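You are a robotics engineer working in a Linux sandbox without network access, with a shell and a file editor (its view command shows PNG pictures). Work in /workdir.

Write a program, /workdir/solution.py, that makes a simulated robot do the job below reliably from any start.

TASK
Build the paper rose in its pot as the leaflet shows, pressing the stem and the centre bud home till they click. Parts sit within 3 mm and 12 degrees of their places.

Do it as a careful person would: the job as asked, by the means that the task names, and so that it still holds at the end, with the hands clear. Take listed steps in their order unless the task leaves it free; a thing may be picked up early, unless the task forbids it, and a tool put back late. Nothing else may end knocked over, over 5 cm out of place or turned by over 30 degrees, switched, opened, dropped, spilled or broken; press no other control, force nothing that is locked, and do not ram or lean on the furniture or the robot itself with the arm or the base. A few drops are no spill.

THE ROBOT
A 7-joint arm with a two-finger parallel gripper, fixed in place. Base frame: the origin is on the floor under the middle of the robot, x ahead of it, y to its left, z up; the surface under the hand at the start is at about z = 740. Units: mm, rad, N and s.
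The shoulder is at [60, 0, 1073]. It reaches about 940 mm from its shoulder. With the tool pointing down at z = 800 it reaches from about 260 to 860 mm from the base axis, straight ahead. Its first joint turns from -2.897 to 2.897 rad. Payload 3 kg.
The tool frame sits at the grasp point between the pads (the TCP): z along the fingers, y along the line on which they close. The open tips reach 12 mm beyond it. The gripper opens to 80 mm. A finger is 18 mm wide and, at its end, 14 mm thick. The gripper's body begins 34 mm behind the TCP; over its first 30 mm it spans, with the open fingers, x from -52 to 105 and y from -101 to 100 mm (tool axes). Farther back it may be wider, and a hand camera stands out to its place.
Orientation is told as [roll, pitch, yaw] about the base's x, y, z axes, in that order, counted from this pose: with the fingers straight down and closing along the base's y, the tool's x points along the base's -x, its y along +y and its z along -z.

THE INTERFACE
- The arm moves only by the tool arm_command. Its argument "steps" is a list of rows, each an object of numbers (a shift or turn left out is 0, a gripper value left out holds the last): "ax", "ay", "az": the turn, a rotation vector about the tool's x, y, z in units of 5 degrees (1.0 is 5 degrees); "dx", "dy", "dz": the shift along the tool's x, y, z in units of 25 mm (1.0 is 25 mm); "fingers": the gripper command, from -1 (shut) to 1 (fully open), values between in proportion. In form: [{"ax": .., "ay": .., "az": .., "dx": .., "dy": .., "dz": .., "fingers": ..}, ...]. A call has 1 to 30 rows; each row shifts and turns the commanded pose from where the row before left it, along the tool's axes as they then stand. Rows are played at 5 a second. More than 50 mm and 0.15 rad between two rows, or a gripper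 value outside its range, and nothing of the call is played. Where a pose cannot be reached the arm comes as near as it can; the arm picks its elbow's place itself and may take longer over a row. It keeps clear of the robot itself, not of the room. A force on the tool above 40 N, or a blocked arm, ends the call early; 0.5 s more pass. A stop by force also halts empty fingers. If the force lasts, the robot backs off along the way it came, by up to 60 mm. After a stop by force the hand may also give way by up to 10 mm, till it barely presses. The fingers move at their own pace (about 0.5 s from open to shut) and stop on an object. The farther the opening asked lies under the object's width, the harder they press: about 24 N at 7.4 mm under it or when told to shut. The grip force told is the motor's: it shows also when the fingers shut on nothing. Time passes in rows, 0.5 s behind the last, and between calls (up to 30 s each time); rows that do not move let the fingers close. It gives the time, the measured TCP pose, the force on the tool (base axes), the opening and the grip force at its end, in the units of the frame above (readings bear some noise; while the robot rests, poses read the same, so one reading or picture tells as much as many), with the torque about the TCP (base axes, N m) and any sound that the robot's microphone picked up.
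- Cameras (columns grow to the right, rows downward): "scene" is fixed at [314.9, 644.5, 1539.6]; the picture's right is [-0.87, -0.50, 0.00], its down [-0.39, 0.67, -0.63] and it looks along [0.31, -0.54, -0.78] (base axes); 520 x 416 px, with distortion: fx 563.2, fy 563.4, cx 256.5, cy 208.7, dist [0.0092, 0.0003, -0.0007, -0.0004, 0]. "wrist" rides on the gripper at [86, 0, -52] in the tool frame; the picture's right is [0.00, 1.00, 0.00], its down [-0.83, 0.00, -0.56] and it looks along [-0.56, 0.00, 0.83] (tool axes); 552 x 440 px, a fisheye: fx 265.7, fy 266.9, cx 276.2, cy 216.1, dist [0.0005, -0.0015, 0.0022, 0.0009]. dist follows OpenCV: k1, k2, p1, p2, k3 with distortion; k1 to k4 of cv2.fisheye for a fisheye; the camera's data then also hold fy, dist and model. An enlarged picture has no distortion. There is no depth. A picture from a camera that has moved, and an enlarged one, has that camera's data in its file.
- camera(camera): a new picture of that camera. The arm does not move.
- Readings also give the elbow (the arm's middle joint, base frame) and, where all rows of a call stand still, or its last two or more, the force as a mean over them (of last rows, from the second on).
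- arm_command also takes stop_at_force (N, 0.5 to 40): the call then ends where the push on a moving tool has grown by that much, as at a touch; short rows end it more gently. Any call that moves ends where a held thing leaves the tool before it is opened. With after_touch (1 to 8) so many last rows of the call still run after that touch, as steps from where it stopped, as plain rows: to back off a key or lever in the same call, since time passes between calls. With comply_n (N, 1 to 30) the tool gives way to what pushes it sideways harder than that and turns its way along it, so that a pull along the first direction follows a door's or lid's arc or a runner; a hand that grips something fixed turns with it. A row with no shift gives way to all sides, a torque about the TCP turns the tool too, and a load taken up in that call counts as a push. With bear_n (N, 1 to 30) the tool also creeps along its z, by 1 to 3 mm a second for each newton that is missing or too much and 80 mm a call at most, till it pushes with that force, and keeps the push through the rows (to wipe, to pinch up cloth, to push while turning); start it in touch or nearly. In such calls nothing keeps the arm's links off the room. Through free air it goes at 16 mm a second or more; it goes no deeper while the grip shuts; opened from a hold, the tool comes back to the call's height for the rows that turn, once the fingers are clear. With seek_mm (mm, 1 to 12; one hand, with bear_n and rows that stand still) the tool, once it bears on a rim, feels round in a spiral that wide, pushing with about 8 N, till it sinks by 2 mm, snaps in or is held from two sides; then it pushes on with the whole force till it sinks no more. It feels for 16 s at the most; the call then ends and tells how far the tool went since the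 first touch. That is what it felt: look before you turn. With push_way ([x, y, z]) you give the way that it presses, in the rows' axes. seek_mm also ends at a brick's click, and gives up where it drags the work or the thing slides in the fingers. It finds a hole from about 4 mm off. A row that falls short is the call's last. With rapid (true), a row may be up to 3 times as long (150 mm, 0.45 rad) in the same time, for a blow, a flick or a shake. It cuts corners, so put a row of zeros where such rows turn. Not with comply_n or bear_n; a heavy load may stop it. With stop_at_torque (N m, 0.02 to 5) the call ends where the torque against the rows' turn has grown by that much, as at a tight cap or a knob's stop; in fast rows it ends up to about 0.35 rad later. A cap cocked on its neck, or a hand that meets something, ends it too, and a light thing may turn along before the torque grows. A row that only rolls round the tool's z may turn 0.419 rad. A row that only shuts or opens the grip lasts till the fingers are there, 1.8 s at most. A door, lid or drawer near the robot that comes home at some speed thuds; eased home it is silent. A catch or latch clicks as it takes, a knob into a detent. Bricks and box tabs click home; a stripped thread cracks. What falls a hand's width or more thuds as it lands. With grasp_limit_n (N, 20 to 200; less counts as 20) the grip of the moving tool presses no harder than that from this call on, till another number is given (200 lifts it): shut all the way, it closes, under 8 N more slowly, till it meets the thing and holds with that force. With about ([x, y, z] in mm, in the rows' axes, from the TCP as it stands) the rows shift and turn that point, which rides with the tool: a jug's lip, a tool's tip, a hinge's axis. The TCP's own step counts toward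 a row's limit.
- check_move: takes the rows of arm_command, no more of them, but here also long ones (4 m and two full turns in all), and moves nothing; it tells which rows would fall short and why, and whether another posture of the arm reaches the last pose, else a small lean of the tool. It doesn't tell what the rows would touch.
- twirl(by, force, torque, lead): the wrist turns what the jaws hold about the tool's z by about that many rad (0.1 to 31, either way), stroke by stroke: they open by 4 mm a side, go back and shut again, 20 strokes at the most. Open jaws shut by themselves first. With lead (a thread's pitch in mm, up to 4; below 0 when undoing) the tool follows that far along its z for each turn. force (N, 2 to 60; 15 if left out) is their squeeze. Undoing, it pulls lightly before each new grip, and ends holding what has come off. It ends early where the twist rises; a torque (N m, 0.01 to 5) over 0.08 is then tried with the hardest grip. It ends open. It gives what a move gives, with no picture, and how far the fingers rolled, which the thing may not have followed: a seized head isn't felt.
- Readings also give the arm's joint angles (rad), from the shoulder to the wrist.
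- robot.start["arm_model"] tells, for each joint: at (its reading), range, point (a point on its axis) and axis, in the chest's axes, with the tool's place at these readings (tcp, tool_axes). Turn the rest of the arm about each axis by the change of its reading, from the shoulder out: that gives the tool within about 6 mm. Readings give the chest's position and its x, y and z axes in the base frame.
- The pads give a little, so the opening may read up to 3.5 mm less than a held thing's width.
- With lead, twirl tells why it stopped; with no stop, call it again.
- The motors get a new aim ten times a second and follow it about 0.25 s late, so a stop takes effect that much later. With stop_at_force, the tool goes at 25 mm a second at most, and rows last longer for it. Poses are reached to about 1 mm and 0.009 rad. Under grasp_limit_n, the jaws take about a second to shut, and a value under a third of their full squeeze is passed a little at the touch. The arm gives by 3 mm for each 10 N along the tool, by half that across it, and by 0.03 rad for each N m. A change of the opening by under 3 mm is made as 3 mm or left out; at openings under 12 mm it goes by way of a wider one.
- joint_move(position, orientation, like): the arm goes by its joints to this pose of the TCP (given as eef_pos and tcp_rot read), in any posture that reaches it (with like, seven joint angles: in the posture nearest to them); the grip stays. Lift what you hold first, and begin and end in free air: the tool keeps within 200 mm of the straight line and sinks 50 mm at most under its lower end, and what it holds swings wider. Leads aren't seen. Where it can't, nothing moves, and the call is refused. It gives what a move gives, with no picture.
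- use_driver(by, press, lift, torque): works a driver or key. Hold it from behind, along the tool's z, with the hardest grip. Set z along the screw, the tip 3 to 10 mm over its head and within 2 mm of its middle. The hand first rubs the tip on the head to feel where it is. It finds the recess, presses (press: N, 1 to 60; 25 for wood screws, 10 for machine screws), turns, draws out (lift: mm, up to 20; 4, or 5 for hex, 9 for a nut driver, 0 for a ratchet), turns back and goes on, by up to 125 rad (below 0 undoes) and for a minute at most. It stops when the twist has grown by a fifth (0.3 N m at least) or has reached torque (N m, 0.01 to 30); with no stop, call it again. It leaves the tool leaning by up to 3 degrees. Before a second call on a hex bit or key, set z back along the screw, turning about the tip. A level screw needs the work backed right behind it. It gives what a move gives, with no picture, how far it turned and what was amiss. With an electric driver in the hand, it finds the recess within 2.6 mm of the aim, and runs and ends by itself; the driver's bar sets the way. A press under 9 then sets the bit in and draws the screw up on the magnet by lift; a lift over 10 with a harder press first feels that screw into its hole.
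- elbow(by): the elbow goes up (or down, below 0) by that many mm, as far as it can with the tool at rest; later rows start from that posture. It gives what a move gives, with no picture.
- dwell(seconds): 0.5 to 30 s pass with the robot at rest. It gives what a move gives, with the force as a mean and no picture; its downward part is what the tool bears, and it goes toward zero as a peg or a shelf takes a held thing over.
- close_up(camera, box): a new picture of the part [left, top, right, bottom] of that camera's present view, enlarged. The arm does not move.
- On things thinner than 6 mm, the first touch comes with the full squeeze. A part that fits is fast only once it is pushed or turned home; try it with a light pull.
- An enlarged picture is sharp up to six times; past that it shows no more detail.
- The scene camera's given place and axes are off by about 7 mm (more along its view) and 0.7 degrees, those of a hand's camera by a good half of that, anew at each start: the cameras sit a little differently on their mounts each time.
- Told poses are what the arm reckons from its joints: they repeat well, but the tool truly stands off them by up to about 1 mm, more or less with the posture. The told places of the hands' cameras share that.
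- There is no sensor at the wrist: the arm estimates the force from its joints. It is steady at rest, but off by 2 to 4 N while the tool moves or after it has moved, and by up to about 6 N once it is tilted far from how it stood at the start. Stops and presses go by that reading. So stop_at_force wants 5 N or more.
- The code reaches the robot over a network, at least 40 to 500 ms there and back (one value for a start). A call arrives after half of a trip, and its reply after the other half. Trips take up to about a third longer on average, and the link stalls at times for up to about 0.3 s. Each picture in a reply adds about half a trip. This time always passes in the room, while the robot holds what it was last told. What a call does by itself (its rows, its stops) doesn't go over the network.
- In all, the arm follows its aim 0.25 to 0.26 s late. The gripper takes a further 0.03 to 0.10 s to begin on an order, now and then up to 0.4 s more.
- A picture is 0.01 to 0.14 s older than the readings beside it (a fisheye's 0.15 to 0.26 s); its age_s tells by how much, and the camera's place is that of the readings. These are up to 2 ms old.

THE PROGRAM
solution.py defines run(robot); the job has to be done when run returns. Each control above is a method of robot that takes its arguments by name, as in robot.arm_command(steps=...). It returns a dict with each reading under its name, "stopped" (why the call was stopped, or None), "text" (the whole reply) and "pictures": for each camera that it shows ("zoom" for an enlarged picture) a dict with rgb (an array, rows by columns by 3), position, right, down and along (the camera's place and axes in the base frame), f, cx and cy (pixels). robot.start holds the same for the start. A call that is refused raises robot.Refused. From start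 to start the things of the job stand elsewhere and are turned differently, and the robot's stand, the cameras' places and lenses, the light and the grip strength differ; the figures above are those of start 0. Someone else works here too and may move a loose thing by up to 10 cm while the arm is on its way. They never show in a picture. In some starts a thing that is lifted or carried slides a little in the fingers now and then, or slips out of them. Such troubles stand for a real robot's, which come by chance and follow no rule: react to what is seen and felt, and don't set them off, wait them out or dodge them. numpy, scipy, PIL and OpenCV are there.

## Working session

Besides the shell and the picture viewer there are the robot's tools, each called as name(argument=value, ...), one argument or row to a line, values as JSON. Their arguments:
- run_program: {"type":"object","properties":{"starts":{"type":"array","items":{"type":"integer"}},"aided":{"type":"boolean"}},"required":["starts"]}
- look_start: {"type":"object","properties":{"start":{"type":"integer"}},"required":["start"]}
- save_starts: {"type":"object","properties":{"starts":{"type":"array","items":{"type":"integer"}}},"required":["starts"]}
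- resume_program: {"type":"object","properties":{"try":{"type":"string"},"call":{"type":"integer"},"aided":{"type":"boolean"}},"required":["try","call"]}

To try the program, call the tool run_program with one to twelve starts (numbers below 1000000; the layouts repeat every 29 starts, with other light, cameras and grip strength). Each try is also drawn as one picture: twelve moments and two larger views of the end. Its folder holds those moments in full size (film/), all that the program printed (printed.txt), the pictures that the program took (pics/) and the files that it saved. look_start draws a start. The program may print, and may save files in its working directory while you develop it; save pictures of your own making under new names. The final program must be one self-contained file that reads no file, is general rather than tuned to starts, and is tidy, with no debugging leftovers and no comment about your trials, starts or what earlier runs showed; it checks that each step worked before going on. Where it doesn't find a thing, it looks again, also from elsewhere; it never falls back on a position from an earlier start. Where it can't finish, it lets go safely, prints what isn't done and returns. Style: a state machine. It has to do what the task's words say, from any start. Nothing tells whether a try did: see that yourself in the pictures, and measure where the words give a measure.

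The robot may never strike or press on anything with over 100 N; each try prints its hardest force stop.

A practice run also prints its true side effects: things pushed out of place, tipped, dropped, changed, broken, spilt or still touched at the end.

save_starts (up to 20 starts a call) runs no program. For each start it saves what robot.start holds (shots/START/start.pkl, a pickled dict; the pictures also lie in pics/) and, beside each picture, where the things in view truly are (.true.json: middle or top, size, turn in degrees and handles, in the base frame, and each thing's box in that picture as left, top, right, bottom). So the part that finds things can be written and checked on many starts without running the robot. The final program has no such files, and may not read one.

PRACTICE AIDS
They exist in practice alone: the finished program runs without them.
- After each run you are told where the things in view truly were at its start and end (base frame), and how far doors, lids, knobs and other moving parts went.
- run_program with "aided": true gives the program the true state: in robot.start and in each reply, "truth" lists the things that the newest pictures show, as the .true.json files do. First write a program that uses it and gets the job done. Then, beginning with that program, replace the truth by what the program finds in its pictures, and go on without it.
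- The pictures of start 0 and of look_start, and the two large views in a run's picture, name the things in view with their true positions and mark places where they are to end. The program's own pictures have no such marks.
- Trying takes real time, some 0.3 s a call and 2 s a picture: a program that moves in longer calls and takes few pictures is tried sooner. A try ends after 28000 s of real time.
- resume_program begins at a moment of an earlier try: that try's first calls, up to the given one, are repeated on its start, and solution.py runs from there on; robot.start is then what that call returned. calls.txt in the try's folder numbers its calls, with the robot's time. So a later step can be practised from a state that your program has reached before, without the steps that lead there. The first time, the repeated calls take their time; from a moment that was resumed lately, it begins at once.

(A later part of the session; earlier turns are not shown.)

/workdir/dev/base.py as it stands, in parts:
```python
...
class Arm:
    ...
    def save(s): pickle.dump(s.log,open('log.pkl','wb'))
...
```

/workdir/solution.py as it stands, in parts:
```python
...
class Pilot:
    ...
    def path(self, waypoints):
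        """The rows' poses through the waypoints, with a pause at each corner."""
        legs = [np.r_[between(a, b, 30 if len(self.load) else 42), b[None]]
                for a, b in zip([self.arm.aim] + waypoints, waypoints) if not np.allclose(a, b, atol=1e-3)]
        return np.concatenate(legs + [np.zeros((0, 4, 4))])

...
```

View /tmp/calyx.png

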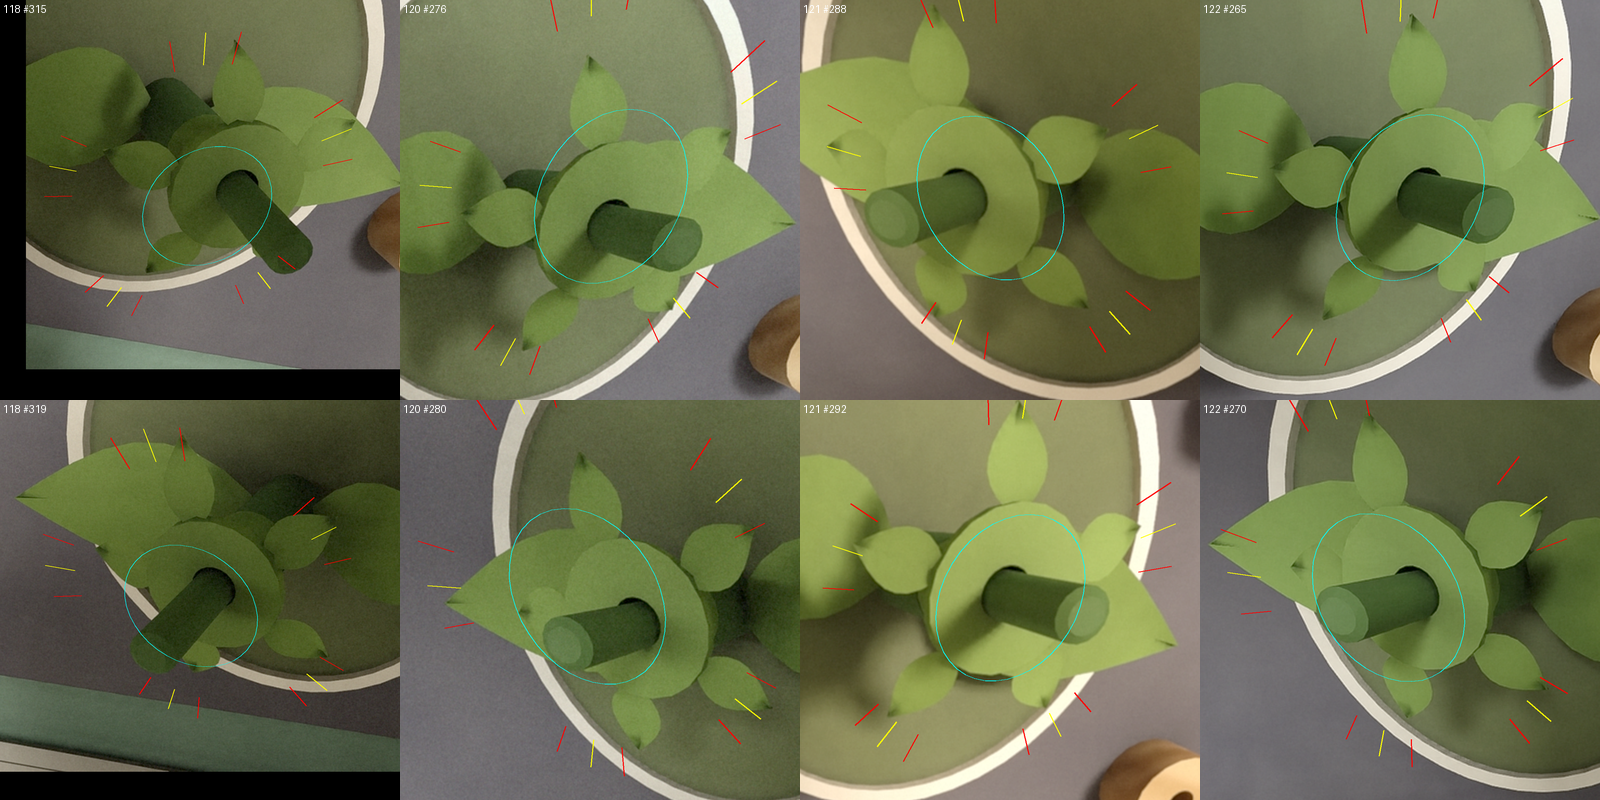

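run_program(
  starts=[124,125,126,127,128,129,130,131,132,133,134,135],
)

```text
start 124: the program ran to its end; ended at 875 s after 708 calls; force stops 0; side effects: none; picture: runs/051_start124/film.png
truly, at the start (base frame, mm): leaf sprig middle [425.0, 760.0, 764.0], turned -39.0 degrees; green calyx middle [399.0, 327.0, 750.0], turned 125.0 degrees; white petal layer middle [702.0, 381.0, 760.0], turned 64.0 degrees; cream petal layer middle [332.0, 682.0, 760.0], turned 138.0 degrees; pale pink petal layer middle [569.0, 433.0, 760.0], turned -179.0 degrees; deep pink petal layer middle [525.0, 343.0, 760.0], turned -62.0 degrees; red petal layer middle [430.0, 384.0, 752.0], turned 164.0 degrees; rose stem middle [454.0, 659.0, 798.0], turned -45.0 degrees; centre bud middle [481.0, 464.0, 757.0], turned 51.0 degrees
truly, at the end (base frame, mm): leaf sprig middle [507.0, 564.0, 814.0], turned -45.0 degrees; white petal layer middle [507.0, 564.0, 860.0], turned 168.0 degrees; cream petal layer middle [507.0, 563.0, 863.0], turned -46.0 degrees; pale pink petal layer middle [507.0, 563.0, 866.0], turned 99.0 degrees; deep pink petal layer middle [507.0, 563.0, 869.0], turned -116.0 degrees; red petal layer middle [507.0, 563.0, 872.0], turned 97.0 degrees; centre bud middle [507.0, 563.0, 880.0], turned -139.0 degrees; plaster-filled flower pot middle [507.0, 563.0, 774.0], turned -45.0 degrees; rose project board middle [479.0, 535.0, 754.0], turned -45.0 degrees; rose leaflet middle [726.0, 692.0, 873.0], turned -41.0 degrees
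calyx: it has moved
The rose is built.

start 125: the program ran to its end; ended at 1261 s after 856 calls; force stops 0; side effects: none; picture: runs/051_start125/film.png
truly, at the start (base frame, mm): leaf sprig middle [749.0, 388.0, 764.0], turned -175.0 degrees; green calyx middle [493.0, 262.0, 750.0], turned -112.0 degrees; white petal layer middle [758.0, -63.0, 760.0], turned -28.0 degrees; cream petal layer middle [550.0, 402.0, 760.0], turned 101.0 degrees; pale pink petal layer middle [683.0, -122.0, 760.0], turned 0.0 degrees; deep pink petal layer middle [591.0, 82.0, 760.0], turned -47.0 degrees; red petal layer middle [657.0, 276.0, 760.0], turned 37.0 degrees; rose stem middle [737.0, 245.0, 798.0], turned -90.0 degrees; centre bud middle [627.0, 140.0, 757.0], turned 77.0 degrees
truly, at the end (base frame, mm): leaf sprig middle [706.0, 140.0, 814.0], turned 91.0 degrees; green calyx middle [707.0, 138.0, 839.0], turned -95.0 degrees; white petal layer middle [707.0, 140.0, 860.0], turned -18.0 degrees; cream petal layer middle [707.0, 140.0, 863.0], turned 126.0 degrees; pale pink petal layer middle [707.0, 140.0, 866.0], turned -89.0 degrees; deep pink petal layer middle [707.0, 140.0, 869.0], turned -89.0 degrees; red petal layer middle [707.0, 140.0, 872.0], turned -89.0 degrees; centre bud middle [707.0, 140.0, 880.0], turned 3.0 degrees; plaster-filled flower pot middle [707.0, 140.0, 774.0], turned -90.0 degrees; rose project board middle [667.0, 140.0, 754.0], turned -90.0 degrees; rose leaflet middle [955.0, 104.0, 873.0], turned -91.0 degrees
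leaf sprig: a move ended early: the held thing left the tool; the commanded pose is now the measured one
pale pink petal layer: a move ended early: the held thing left the tool; the commanded pose is now the measured one
centre bud: a move ended early: stopped in row 5: the held thing left the tool; the commanded pose is now the measured one
The rose is built.

start 126: the program ran to its end; ended at 779 s after 668 calls; force stops 0; side effects: none; picture: runs/051_start126/film.png
truly, at the start (base frame, mm): leaf sprig middle [460.0, 247.0, 752.0], turned -105.0 degrees; green calyx middle [577.0, 305.0, 759.0], turned 157.0 degrees; white petal layer middle [722.0, -173.0, 760.0], turned 152.0 degrees; cream petal layer middle [506.0, 132.0, 760.0], turned 115.0 degrees; pale pink petal layer middle [681.0, -81.0, 760.0], turned -132.0 degrees; deep pink petal layer middle [611.0, 180.0, 760.0], turned 151.0 degrees; red petal layer middle [403.0, -158.0, 751.0], turned 92.0 degrees; rose stem middle [687.0, 195.0, 798.0], turned -90.0 degrees; centre bud middle [578.0, 27.0, 757.0], turned 126.0 degrees; plaster-filled flower pot middle [657.0, 90.0, 774.0], turned -90.0 degrees; rose project board middle [617.0, 90.0, 754.0], turned -90.0 degrees
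truly, at the end (base frame, mm): leaf sprig middle [656.0, 90.0, 814.0], turned 95.0 degrees; green calyx middle [658.0, 92.0, 839.0], turned 55.0 degrees; white petal layer middle [657.0, 90.0, 860.0], turned -163.0 degrees; cream petal layer middle [657.0, 90.0, 863.0], turned 127.0 degrees; pale pink petal layer middle [657.0, 90.0, 866.0], turned -85.0 degrees; deep pink petal layer middle [657.0, 90.0, 869.0], turned -160.0 degrees; red petal layer middle [657.0, 90.0, 872.0], turned 128.0 degrees; centre bud middle [657.0, 90.0, 880.0], turned -164.0 degrees; plaster-filled flower pot middle [657.0, 90.0, 774.0], turned -90.0 degrees; rose project board middle [617.0, 90.0, 754.0], turned -90.0 degrees; rose leaflet middle [868.0, 134.0, 873.0], turned -88.0 degrees
The rose is built.

start 127: the program ran to its end; ended at 867 s after 721 calls; force stops 0; side effects: none; picture: runs/051_start127/film.png
truly, at the start (base frame, mm): leaf sprig middle [593.0, 198.0, 764.0], turned -46.0 degrees; green calyx middle [591.0, -52.0, 759.0], turned -173.0 degrees; white petal layer middle [714.0, -151.0, 760.0], turned -170.0 degrees; cream petal layer middle [579.0, 301.0, 757.0], turned -79.0 degrees; pale pink petal layer middle [825.0, -8.0, 760.0], turned 81.0 degrees; deep pink petal layer middle [525.0, -39.0, 751.0], turned 109.0 degrees; red petal layer middle [820.0, 190.0, 760.0], turned 27.0 degrees; rose stem middle [787.0, 195.0, 798.0], turned -90.0 degrees; centre bud middle [691.0, 42.0, 757.0], turned 5.0 degrees
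truly, at the end (base frame, mm): leaf sprig middle [757.0, 90.0, 814.0], turned -90.0 degrees; green calyx middle [758.0, 92.0, 839.0], turned 55.0 degrees; white petal layer middle [757.0, 90.0, 860.0], turned 55.0 degrees; cream petal layer middle [757.0, 90.0, 863.0], turned 125.0 degrees; pale pink petal layer middle [757.0, 90.0, 866.0], turned -90.0 degrees; deep pink petal layer middle [757.0, 90.0, 869.0], turned 128.0 degrees; red petal layer middle [757.0, 90.0, 872.0], turned -162.0 degrees; centre bud middle [757.0, 90.0, 880.0], turned -143.0 degrees; plaster-filled flower pot middle [757.0, 90.0, 774.0], turned -90.0 degrees; rose project board middle [717.0, 90.0, 754.0], turned -90.0 degrees; rose leaflet middle [997.0, 86.0, 873.0], turned -91.0 degrees
white petal layer: it has moved
The rose is built.

start 128: the program ran to its end; ended at 1161 s after 883 calls; force stops 0; side effects: none; picture: runs/051_start128/film.png
truly, at the start (base frame, mm): leaf sprig middle [863.0, 351.0, 764.0], turned 38.0 degrees; green calyx middle [759.0, 52.0, 759.0], turned -68.0 degrees; white petal layer middle [629.0, -86.0, 757.0], turned -125.0 degrees; cream petal layer middle [701.0, 404.0, 760.0], turned -32.0 degrees; pale pink petal layer middle [652.0, 114.0, 760.0], turned 159.0 degrees; deep pink petal layer middle [591.0, 30.0, 751.0], turned 91.0 degrees; red petal layer middle [825.0, -116.0, 760.0], turned -170.0 degrees; rose stem middle [837.0, 245.0, 798.0], turned -90.0 degrees; centre bud middle [703.0, 157.0, 757.0], turned 116.0 degrees
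truly, at the end (base frame, mm): leaf sprig middle [807.0, 140.0, 814.0], turned 90.0 degrees; green calyx middle [807.0, 138.0, 839.0], turned -94.0 degrees; white petal layer middle [807.0, 140.0, 860.0], turned -18.0 degrees; cream petal layer middle [807.0, 140.0, 863.0], turned -91.0 degrees; pale pink petal layer middle [807.0, 140.0, 866.0], turned -17.0 degrees; deep pink petal layer middle [807.0, 140.0, 869.0], turned 129.0 degrees; red petal layer middle [807.0, 140.0, 872.0], turned -90.0 degrees; centre bud middle [807.0, 140.0, 880.0], turned -141.0 degrees; plaster-filled flower pot middle [807.0, 140.0, 774.0], turned -90.0 degrees; rose project board middle [767.0, 140.0, 754.0], turned -90.0 degrees; rose leaflet middle [1043.0, 132.0, 873.0], turned -85.0 degrees
calyx: a move ended early: stopped in row 3: the held thing left the tool; the commanded pose is now the measured one
red petal layer: it has moved
red petal layer: a move ended early: stopped in row 5: the held thing left the tool; the commanded pose is now the measured one
The rose is built.

start 129: the program ran to its end; ended at 1027 s after 808 calls; force stops 0; side effects: none; picture: runs/051_start129/film.png
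truly, at the start (base frame, mm): leaf sprig middle [308.0, 692.0, 764.0], turned 67.0 degrees; green calyx middle [363.0, 784.0, 759.0], turned 116.0 degrees; white petal layer middle [360.0, 370.0, 751.0], turned 147.0 degrees; cream petal layer middle [204.0, 717.0, 760.0], turned 142.0 degrees; pale pink petal layer middle [722.0, 457.0, 760.0], turned -128.0 degrees; deep pink petal layer middle [580.0, 330.0, 760.0], turned -131.0 degrees; red petal layer middle [552.0, 530.0, 760.0], turned 122.0 degrees; rose stem middle [419.0, 694.0, 798.0], turned -45.0 degrees; centre bud middle [350.0, 570.0, 757.0], turned 41.0 degrees; rose project board middle [443.0, 571.0, 754.0], turned -45.0 degrees; plaster-filled flower pot middle [472.0, 599.0, 774.0], turned -45.0 degrees
truly, at the end (base frame, mm): leaf sprig middle [472.0, 599.0, 814.0], turned -45.0 degrees; white petal layer middle [472.0, 599.0, 860.0], turned 170.0 degrees; cream petal layer middle [472.0, 599.0, 863.0], turned 28.0 degrees; pale pink petal layer middle [472.0, 599.0, 866.0], turned 27.0 degrees; deep pink petal layer middle [472.0, 599.0, 869.0], turned 173.0 degrees; red petal layer middle [472.0, 599.0, 872.0], turned 23.0 degrees; centre bud middle [472.0, 599.0, 880.0], turned -93.0 degrees; plaster-filled flower pot middle [472.0, 599.0, 774.0], turned -45.0 degrees; rose project board middle [443.0, 571.0, 754.0], turned -45.0 degrees; rose leaflet middle [648.0, 774.0, 873.0], turned -42.0 degrees
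calyx: it cannot be made out in the hand
calyx: a move ended early: stopped in row 1: the held thing left the tool; the commanded pose is now the measured one
calyx: it has shifted in the hand
pale pink petal layer: a move ended early: the held thing left the tool; the commanded pose is now the measured one
The rose is built.

start 130: the program ran to its end; ended at 809 s after 656 calls; force stops 0; side effects: none; picture: runs/051_start130/film.png
truly, at the start (base frame, mm): leaf sprig middle [416.0, 718.0, 764.0], turned -72.0 degrees; green calyx middle [337.0, 621.0, 759.0], turned 180.0 degrees; white petal layer middle [688.0, 361.0, 760.0], turned 88.0 degrees; cream petal layer middle [312.0, 535.0, 760.0], turned -155.0 degrees; pale pink petal layer middle [600.0, 278.0, 760.0], turned -114.0 degrees; deep pink petal layer middle [477.0, 379.0, 760.0], turned -43.0 degrees; red petal layer middle [547.0, 453.0, 760.0], turned 115.0 degrees; rose stem middle [454.0, 659.0, 798.0], turned -45.0 degrees; centre bud middle [422.0, 534.0, 757.0], turned 143.0 degrees
truly, at the end (base frame, mm): leaf sprig middle [507.0, 564.0, 814.0], turned 135.0 degrees; green calyx middle [506.0, 566.0, 839.0], turned 99.0 degrees; white petal layer middle [507.0, 564.0, 860.0], turned 99.0 degrees; cream petal layer middle [507.0, 564.0, 863.0], turned -117.0 degrees; pale pink petal layer middle [507.0, 564.0, 866.0], turned -115.0 degrees; deep pink petal layer middle [507.0, 564.0, 869.0], turned -45.0 degrees; red petal layer middle [507.0, 564.0, 872.0], turned 98.0 degrees; centre bud middle [507.0, 564.0, 880.0], turned -49.0 degrees; plaster-filled flower pot middle [507.0, 564.0, 774.0], turned -45.0 degrees; rose project board middle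 [479.0, 535.0, 754.0], turned -45.0 degrees; rose leaflet middle [676.0, 737.0, 873.0], turned -42.0 degrees
The rose is built.

start 131: the program ran to its end; ended at 781 s after 638 calls; force stops 0; side effects: none; picture: runs/051_start131/film.png
truly, at the start (base frame, mm): leaf sprig middle [613.0, 341.0, 764.0], turned -107.0 degrees; green calyx middle [781.0, 324.0, 759.0], turned 7.0 degrees; white petal layer middle [661.0, 6.0, 760.0], turned -157.0 degrees; cream petal layer middle [636.0, 483.0, 760.0], turned -56.0 degrees; pale pink petal layer middle [776.0, 59.0, 760.0], turned 171.0 degrees; deep pink petal layer middle [579.0, -83.0, 760.0], turned 149.0 degrees; red petal layer middle [544.0, 19.0, 760.0], turned 116.0 degrees; rose stem middle [737.0, 295.0, 798.0], turned -90.0 degrees; centre bud middle [627.0, 188.0, 757.0], turned -132.0 degrees; rose project board middle [667.0, 190.0, 754.0], turned -90.0 degrees; plaster-filled flower pot middle [707.0, 190.0, 774.0], turned -90.0 degrees
truly, at the end (base frame, mm): leaf sprig middle [707.0, 190.0, 814.0], turned -90.0 degrees; white petal layer middle [707.0, 190.0, 860.0], turned 55.0 degrees; cream petal layer middle [707.0, 190.0, 863.0], turned 125.0 degrees; pale pink petal layer middle [707.0, 190.0, 866.0], turned -162.0 degrees; deep pink petal layer middle [707.0, 190.0, 869.0], turned -90.0 degrees; red petal layer middle [707.0, 190.0, 872.0], turned 52.0 degrees; centre bud middle [707.0, 190.0, 880.0], turned -115.0 degrees; plaster-filled flower pot middle [707.0, 190.0, 774.0], turned -90.0 degrees; rose project board middle [667.0, 190.0, 754.0], turned -90.0 degrees; rose leaflet middle [935.0, 211.0, 873.0], turned -84.0 degrees
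The rose is built.

start 132: the program ran to its end; ended at 811 s after 687 calls; force stops 0; side effects: none; picture: runs/051_start132/film.png
truly, at the start (base frame, mm): leaf sprig middle [130.0, 717.0, 764.0], turned -61.0 degrees; green calyx middle [209.0, 826.0, 759.0], turned 66.0 degrees; white petal layer middle [624.0, 456.0, 760.0], turned -60.0 degrees; cream petal layer middle [193.0, 626.0, 757.0], turned 134.0 degrees; pale pink petal layer middle [437.0, 412.0, 760.0], turned -167.0 degrees; deep pink petal layer middle [525.0, 461.0, 760.0], turned -56.0 degrees; red petal layer middle [542.0, 331.0, 760.0], turned 129.0 degrees; rose stem middle [383.0, 730.0, 798.0], turned -45.0 degrees; centre bud middle [336.0, 605.0, 757.0], turned -177.0 degrees
truly, at the end (base frame, mm): leaf sprig middle [436.0, 634.0, 814.0], turned 135.0 degrees; green calyx middle [438.0, 635.0, 839.0], turned 26.0 degrees; white petal layer middle [436.0, 635.0, 860.0], turned 26.0 degrees; cream petal layer middle [437.0, 635.0, 863.0], turned -46.0 degrees; pale pink petal layer middle [437.0, 634.0, 866.0], turned -117.0 degrees; deep pink petal layer middle [436.0, 634.0, 869.0], turned 172.0 degrees; red petal layer middle [436.0, 634.0, 872.0], turned -117.0 degrees; centre bud middle [436.0, 634.0, 880.0], turned -93.0 degrees; plaster-filled flower pot middle [436.0, 634.0, 774.0], turned -45.0 degrees; rose project board middle [408.0, 606.0, 754.0], turned -45.0 degrees; rose leaflet middle [565.0, 846.0, 873.0], turned -50.0 degrees
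white petal layer: it has moved
The rose is built.

start 133: the program ran to its end; ended at 1077 s after 671 calls; force stops 0; side effects: none; picture: runs/051_start133/film.png
truly, at the start (base frame, mm): leaf sprig middle [364.0, 489.0, 764.0], turned -108.0 degrees; green calyx middle [607.0, 577.0, 759.0], turned 46.0 degrees; white petal layer middle [648.0, 502.0, 760.0], turned -87.0 degrees; cream petal layer middle [282.0, 564.0, 760.0], turned 103.0 degrees; pale pink petal layer middle [409.0, 405.0, 755.0], turned 141.0 degrees; deep pink petal layer middle [379.0, 315.0, 751.0], turned -137.0 degrees; red petal layer middle [597.0, 321.0, 760.0], turned -88.0 degrees; rose stem middle [419.0, 694.0, 798.0], turned -45.0 degrees; centre bud middle [431.0, 528.0, 757.0], turned 77.0 degrees; plaster-filled flower pot middle [472.0, 599.0, 774.0], turned -45.0 degrees; rose project board middle [443.0, 571.0, 754.0], turned -45.0 degrees
truly, at the end (base frame, mm): leaf sprig middle [472.0, 599.0, 814.0], turned -48.0 degrees; white petal layer middle [471.0, 599.0, 860.0], turned -44.0 degrees; cream petal layer middle [472.0, 599.0, 863.0], turned 171.0 degrees; pale pink petal layer middle [472.0, 599.0, 866.0], turned -45.0 degrees; deep pink petal layer middle [472.0, 599.0, 869.0], turned -117.0 degrees; red petal layer middle [472.0, 599.0, 872.0], turned 27.0 degrees; centre bud middle [472.0, 599.0, 880.0], turned -24.0 degrees; plaster-filled flower pot middle [472.0, 599.0, 774.0], turned -45.0 degrees; rose project board middle [443.0, 571.0, 754.0], turned -45.0 degrees; rose leaflet middle [673.0, 730.0, 873.0], turned -49.0 degrees
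The rose is built.

start 134: the program ran to its end; ended at 768 s after 638 calls; force stops 0; side effects: none; picture: runs/051_start134/film.png
truly, at the start (base frame, mm): leaf sprig middle [780.0, 339.0, 764.0], turned -81.0 degrees; green calyx middle [654.0, 488.0, 750.0], turned 14.0 degrees; white petal layer middle [581.0, -146.0, 760.0], turned 56.0 degrees; cream petal layer middle [572.0, 447.0, 757.0], turned -4.0 degrees; pale pink petal layer middle [570.0, 166.0, 760.0], turned 28.0 degrees; deep pink petal layer middle [459.0, 63.0, 751.0], turned 53.0 degrees; red petal layer middle [656.0, -69.0, 760.0], turned -101.0 degrees; rose stem middle [737.0, 245.0, 798.0], turned -90.0 degrees; centre bud middle [660.0, 208.0, 757.0], turned 8.0 degrees
truly, at the end (base frame, mm): leaf sprig middle [707.0, 140.0, 814.0], turned -90.0 degrees; white petal layer middle [707.0, 140.0, 860.0], turned 55.0 degrees; cream petal layer middle [707.0, 140.0, 863.0], turned -91.0 degrees; pale pink petal layer middle [707.0, 140.0, 866.0], turned 54.0 degrees; deep pink petal layer middle [707.0, 140.0, 869.0], turned 53.0 degrees; red petal layer middle [707.0, 140.0, 872.0], turned -90.0 degrees; centre bud middle [707.0, 140.0, 880.0], turned -148.0 degrees; plaster-filled flower pot middle [707.0, 140.0, 774.0], turned -90.0 degrees; rose project board middle [667.0, 140.0, 754.0], turned -90.0 degrees; rose leaflet middle [921.0, 83.0, 873.0], turned -87.0 degrees
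The rose is built.

start 135: the program ran to its end; ended at 818 s after 650 calls; force stops 0; side effects: none; picture: runs/051_start135/film.png
truly, at the start (base frame, mm): leaf sprig middle [472.0, 660.0, 764.0], turned -67.0 degrees; green calyx middle [408.0, 335.0, 750.0], turned 168.0 degrees; white petal layer middle [743.0, 288.0, 760.0], turned -172.0 degrees; cream petal layer middle [571.0, 467.0, 760.0], turned -136.0 degrees; pale pink petal layer middle [596.0, 158.0, 751.0], turned 53.0 degrees; deep pink petal layer middle [644.0, 203.0, 760.0], turned -165.0 degrees; red petal layer middle [810.0, 143.0, 752.0], turned 52.0 degrees; rose stem middle [595.0, 518.0, 798.0], turned -45.0 degrees; centre bud middle [569.0, 373.0, 757.0], turned -119.0 degrees
truly, at the end (base frame, mm): leaf sprig middle [648.0, 422.0, 814.0], turned 135.0 degrees; green calyx middle [647.0, 420.0, 839.0], turned -117.0 degrees; white petal layer middle [648.0, 422.0, 860.0], turned 169.0 degrees; cream petal layer middle [648.0, 422.0, 863.0], turned -118.0 degrees; pale pink petal layer middle [648.0, 422.0, 866.0], turned -115.0 degrees; deep pink petal layer middle [648.0, 422.0, 869.0], turned 170.0 degrees; red petal layer middle [648.0, 422.0, 872.0], turned -120.0 degrees; centre bud middle [648.0, 422.0, 880.0], turned -96.0 degrees; plaster-filled flower pot middle [648.0, 422.0, 774.0], turned -45.0 degrees; rose project board middle [620.0, 394.0, 754.0], turned -45.0 degrees; rose leaflet middle [856.0, 549.0, 873.0], turned -46.0 degrees
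The rose is built.
```

run_program(
  starts=[136,137,138,139,140],
)

```text
start 136: the program ran to its end; ended at 1001 s after 740 calls; force stops 0; side effects: none; picture: runs/052_start136/film.png
truly, at the start (base frame, mm): leaf sprig middle [460.0, 331.0, 752.0], turned -71.0 degrees; green calyx middle [542.0, 154.0, 759.0], turned -120.0 degrees; white petal layer middle [707.0, -68.0, 760.0], turned -63.0 degrees; cream petal layer middle [729.0, 242.0, 760.0], turned -91.0 degrees; pale pink petal layer middle [598.0, -118.0, 760.0], turned 92.0 degrees; deep pink petal layer middle [538.0, -47.0, 760.0], turned -84.0 degrees; red petal layer middle [612.0, 53.0, 760.0], turned 162.0 degrees; rose stem middle [687.0, 245.0, 798.0], turned -90.0 degrees; centre bud middle [588.0, 102.0, 757.0], turned 64.0 degrees; plaster-filled flower pot middle [657.0, 140.0, 774.0], turned -90.0 degrees; rose project board middle [617.0, 140.0, 754.0], turned -90.0 degrees
truly, at the end (base frame, mm): leaf sprig middle [656.0, 140.0, 814.0], turned 89.0 degrees; green calyx middle [656.0, 138.0, 839.0], turned -91.0 degrees; white petal layer middle [656.0, 140.0, 860.0], turned 54.0 degrees; cream petal layer middle [657.0, 140.0, 863.0], turned -92.0 degrees; pale pink petal layer middle [657.0, 140.0, 866.0], turned 123.0 degrees; deep pink petal layer middle [657.0, 140.0, 869.0], turned -162.0 degrees; red petal layer middle [656.0, 140.0, 872.0], turned 126.0 degrees; centre bud middle [657.0, 140.0, 880.0], turned 146.0 degrees; plaster-filled flower pot middle [657.0, 140.0, 774.0], turned -90.0 degrees; rose project board middle [617.0, 140.0, 754.0], turned -90.0 degrees; rose leaflet middle [904.0, 119.0, 873.0], turned -92.0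 degrees
white petal layer: it has moved
The rose is built.

start 137: the program ran to its end; ended at 870 s after 631 calls; force stops 0; side effects: none; picture: runs/052_start137/film.png
truly, at the start (base frame, mm): leaf sprig middle [637.0, 123.0, 764.0], turned 77.0 degrees; green calyx middle [544.0, 418.0, 759.0], turned 54.0 degrees; white petal layer middle [529.0, 5.0, 757.0], turned 116.0 degrees; cream petal layer middle [617.0, 557.0, 754.0], turned 114.0 degrees; pale pink petal layer middle [765.0, 28.0, 760.0], turned 154.0 degrees; deep pink petal layer middle [749.0, 128.0, 760.0], turned 104.0 degrees; red petal layer middle [540.0, 122.0, 760.0], turned -117.0 degrees; rose stem middle [737.0, 345.0, 798.0], turned -90.0 degrees; centre bud middle [608.0, 243.0, 757.0], turned -130.0 degrees; rose project board middle [667.0, 240.0, 754.0], turned -90.0 degrees
truly, at the end (base frame, mm): leaf sprig middle [707.0, 240.0, 814.0], turned -90.0 degrees; green calyx middle [709.0, 239.0, 839.0], turned -18.0 degrees; white petal layer middle [707.0, 240.0, 860.0], turned 53.0 degrees; cream petal layer middle [707.0, 240.0, 863.0], turned 54.0 degrees; pale pink petal layer middle [707.0, 240.0, 866.0], turned -162.0 degrees; deep pink petal layer middle [707.0, 240.0, 869.0], turned 54.0 degrees; red petal layer middle [707.0, 240.0, 872.0], turned -90.0 degrees; centre bud middle [707.0, 240.0, 880.0], turned -110.0 degrees; plaster-filled flower pot middle [707.0, 240.0, 774.0], turned -90.0 degrees; rose project board middle [667.0, 240.0, 754.0], turned -90.0 degrees; rose leaflet middle [951.0, 198.0, 873.0], turned -95.0 degrees
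The rose is built.

start 138: the program ran to its end; ended at 882 s after 646 calls; force stops 0; side effects: none; picture: runs/052_start138/film.png
truly, at the start (base frame, mm): leaf sprig middle [549.0, 363.0, 764.0], turned -97.0 degrees; green calyx middle [580.0, 214.0, 759.0], turned 28.0 degrees; white petal layer middle [525.0, -71.0, 756.0], turned -129.0 degrees; cream petal layer middle [654.0, 349.0, 760.0], turned 60.0 degrees; pale pink petal layer middle [756.0, -38.0, 760.0], turned 44.0 degrees; deep pink petal layer middle [579.0, -206.0, 760.0], turned 39.0 degrees; red petal layer middle [649.0, -174.0, 760.0], turned 50.0 degrees; rose stem middle [737.0, 195.0, 798.0], turned -90.0 degrees; centre bud middle [634.0, 142.0, 757.0], turned 3.0 degrees
truly, at the end (base frame, mm): leaf sprig middle [707.0, 90.0, 814.0], turned -90.0 degrees; green calyx middle [707.0, 87.0, 839.0], turned -90.0 degrees; white petal layer middle [707.0, 90.0, 860.0], turned -163.0 degrees; cream petal layer middle [707.0, 90.0, 863.0], turned 53.0 degrees; pale pink petal layer middle [707.0, 90.0, 866.0], turned -91.0 degrees; deep pink petal layer middle [707.0, 90.0, 869.0], turned 53.0 degrees; red petal layer middle [707.0, 90.0, 872.0], turned -90.0 degrees; centre bud middle [707.0, 90.0, 880.0], turned -157.0 degrees; plaster-filled flower pot middle [707.0, 90.0, 774.0], turned -90.0 degrees; rose project board middle [667.0, 90.0, 754.0], turned -90.0 degrees; rose leaflet middle [940.0, 42.0, 873.0], turned -96.0 degrees
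red petal layer: it has shifted in the hand
The rose is built.

start 139: the program ran to its end; ended at 947 s after 650 calls; force stops 0; side effects: none; picture: runs/052_start139/film.png
truly, at the start (base frame, mm): leaf sprig middle [661.0, 417.0, 764.0], turned 0.0 degrees; green calyx middle [540.0, 386.0, 759.0], turned 135.0 degrees; white petal layer middle [481.0, 65.0, 751.0], turned -142.0 degrees; cream petal layer middle [637.0, 315.0, 760.0], turned 78.0 degrees; pale pink petal layer middle [613.0, 232.0, 760.0], turned -15.0 degrees; deep pink petal layer middle [560.0, -68.0, 760.0], turned 35.0 degrees; red petal layer middle [779.0, -41.0, 760.0], turned 126.0 degrees; rose stem middle [737.0, 245.0, 798.0], turned -90.0 degrees; centre bud middle [633.0, 155.0, 757.0], turned -65.0 degrees
truly, at the end (base frame, mm): leaf sprig middle [707.0, 140.0, 814.0], turned -89.0 degrees; green calyx middle [709.0, 139.0, 839.0], turned -18.0 degrees; white petal layer middle [707.0, 140.0, 860.0], turned 55.0 degrees; cream petal layer middle [707.0, 140.0, 863.0], turned -16.0 degrees; pale pink petal layer middle [707.0, 140.0, 866.0], turned -90.0 degrees; deep pink petal layer middle [707.0, 140.0, 869.0], turned 53.0 degrees; red petal layer middle [707.0, 140.0, 872.0], turned 126.0 degrees; centre bud middle [707.0, 140.0, 880.0], turned -117.0 degrees; plaster-filled flower pot middle [707.0, 140.0, 774.0], turned -90.0 degrees; rose project board middle [667.0, 140.0, 754.0], turned -90.0 degrees; rose leaflet middle [955.0, 112.0, 873.0], turned -93.0 degrees
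The rose is built.

start 140: the program ran to its end; ended at 1033 s after 669 calls; force stops 0; side effects: none; picture: runs/052_start140/film.png
truly, at the start (base frame, mm): leaf sprig middle [484.0, 478.0, 764.0], turned 9.0 degrees; green calyx middle [651.0, 394.0, 759.0], turned 62.0 degrees; white petal layer middle [690.0, 482.0, 760.0], turned 67.0 degrees; cream petal layer middle [308.0, 726.0, 760.0], turned -72.0 degrees; pale pink petal layer middle [679.0, 331.0, 760.0], turned -141.0 degrees; deep pink petal layer middle [552.0, 396.0, 760.0], turned -143.0 degrees; red petal layer middle [395.0, 716.0, 760.0], turned -127.0 degrees; rose stem middle [489.0, 694.0, 798.0], turned -45.0 degrees; centre bud middle [447.0, 584.0, 757.0], turned 170.0 degrees; rose project board middle [514.0, 571.0, 754.0], turned -45.0 degrees; plaster-filled flower pot middle [542.0, 599.0, 774.0], turned -45.0 degrees
truly, at the end (base frame, mm): leaf sprig middle [542.0, 599.0, 814.0], turned -44.0 degrees; green calyx middle [544.0, 599.0, 839.0], turned 27.0 degrees; white petal layer middle [543.0, 599.0, 860.0], turned 27.0 degrees; cream petal layer middle [543.0, 599.0, 863.0], turned 170.0 degrees; pale pink petal layer middle [543.0, 599.0, 866.0], turned 100.0 degrees; deep pink petal layer middle [542.0, 599.0, 869.0], turned -117.0 degrees; red petal layer middle [542.0, 599.0, 872.0], turned -117.0 degrees; centre bud middle [542.0, 599.0, 880.0], turned -101.0 degrees; plaster-filled flower pot middle [542.0, 599.0, 774.0], turned -45.0 degrees; rose project board middle [514.0, 571.0, 754.0], turned -45.0 degrees; rose leaflet middle [759.0, 722.0, 873.0], turned -51.0 degrees
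The rose is built.
```

```bash
cd /workdir && python - <<'E'
import glob,os,json,numpy as np
from PIL import Image, ImageDraw
pots={124:(507,563,-45),129:(472,599,-45),131:(707,190,-90),133:(472,599,-45),134:(707,140,-90)}
def proj(j,P):
    d=np.asarray(P)-np.array(j['position']); al=np.array(j['along'])
    return np.array([j['cx']+j['f']*(d@np.array(j['right']))/(d@al), j['cy']+j['f']*(d@np.array(j['down']))/(d@al)])
W=320
sheet=Image.new('RGB',(5*W,2*W))
for c,(s,(x,y,yaw)) in enumerate(pots.items()):
    green=[]
    for f in sorted(glob.glob(f'runs/051_start{s}/pics/*_zoom.png')):
        j=json.load(open(f[:-4]+'.json')); im=np.asarray(Image.open(f).convert('RGB')).astype(float)
        H,Wd=im.shape[:2]
        m=proj(j,[x,y,846])
        if not(.2*Wd<m[0]<.8*Wd and .2*H<m[1]<.8*H) or (np.array([x,y,846])-j['position'])@np.array(j['along'])<0: continue
        ps=np.array([proj(j,[x+8*np.cos(a),y+8*np.sin(a),849]) for a in np.linspace(0,6.28,24)]).astype(int)
        col=np.median(im[ps[:,1].clip(0,H-1),ps[:,0].clip(0,Wd-1)],0)
        if col[1]>1.08*col[0] and col[1]>1.3*col[2]: green.append(f[:-4])
    for r,f in enumerate(green[-4:-2]):
        j=json.load(open(f+'.json')); im=Image.open(f+'.png').convert('RGB')
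        im=im.point(lambda v:min(255,int(255*(v/255)**0.7)))
        z=799+30+12.95
        k=3; im=im.resize((im.width*k,im.height*k),Image.LANCZOS); d=ImageDraw.Draw(im)
        d.line([tuple(k*proj(j,[x+10.46*np.cos(a),y+10.46*np.sin(a),799+30+19.7])) for a in np.linspace(0,2*np.pi,40)],fill=(0,255,255),width=2)
        for i in range(5):
            for off,col in ((-12,(255,0,0)),(0,(255,255,0)),(12,(255,0,0))):
                a=np.radians(yaw+72*i+off)
                d.line([tuple(k*proj(j,[x+R*np.cos(a),y+R*np.sin(a),z])) for R in (21.3,26)],fill=col,width=4)
        m=k*proj(j,[x,y,z+3]); h=k*j['f']*34/np.linalg.norm(np.array([x,y,z])-j['position'])*1.1
        im=im.crop((m[0]-h,m[1]-h,m[0]+h,m[1]+h)).resize((W,W),Image.LANCZOS)
        ImageDraw.Draw(im).text((3,3),f'{s} #{os.path.basename(f)[:3]}',fill=(255,255,255))
        sheet.paste(im,(c*W,r*W))
sheet.save('/tmp/calyx2.png')
E
for k in "left the tool" "shifted in the hand" "it has moved" "cannot be made out" "The rose is built"; do echo "$k: $(cat runs/05[012]_start*/printed.txt | grep -c "$k") times in $(grep -l "$k" runs/05[012]_start*/printed.txt | wc -l) tries"; done
cat runs/05[012]_start*/printed.txt | grep -v -e "left the tool" -e "shifted in the hand" -e "it has moved" -e "cannot be made out" -e "The rose is built"
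md5sum solution.py runs/052_start140/solution.py; grep -n -E "open\(|truth|pickle|\.save|imwrite" solution.py; grep -n -B6 "it has moved" solution.py | head -30
```

```text
left the tool: 10 times in 6 tries
shifted in the hand: 7 times in 6 tries
it has moved: 7 times in 7 tries
cannot be made out: 1 times in 1 tries
The rose is built: 29 times in 29 tries
fdf139a6b400462d736de057f9913834  solution.py
fdf139a6b400462d736de057f9913834  runs/052_start140/solution.py
1794-                break
1795-        else:
1796-            return self.sweep
1797-        view = self.eye.zoom(place_of(frame, part.shape.middle), part.shape.radius + 8)
1798-        fit = Fit(part.shape, frame, [view], [2, 2, 0.7, 0.03, 0.03, 0.1], part.grip[2], 3)
1799-        if fit.quality < 0.4:
1800:            raise Setback("it has moved")
```

View /tmp/calyx2.png

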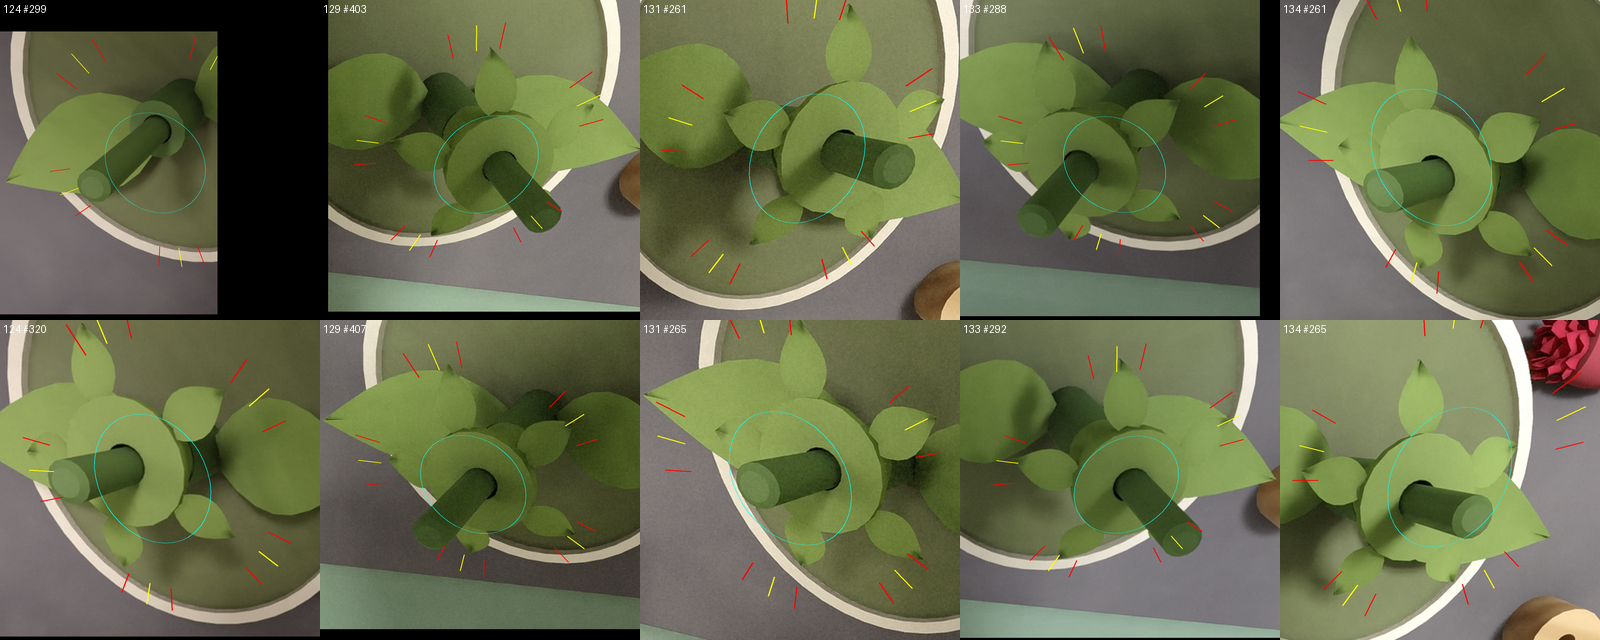

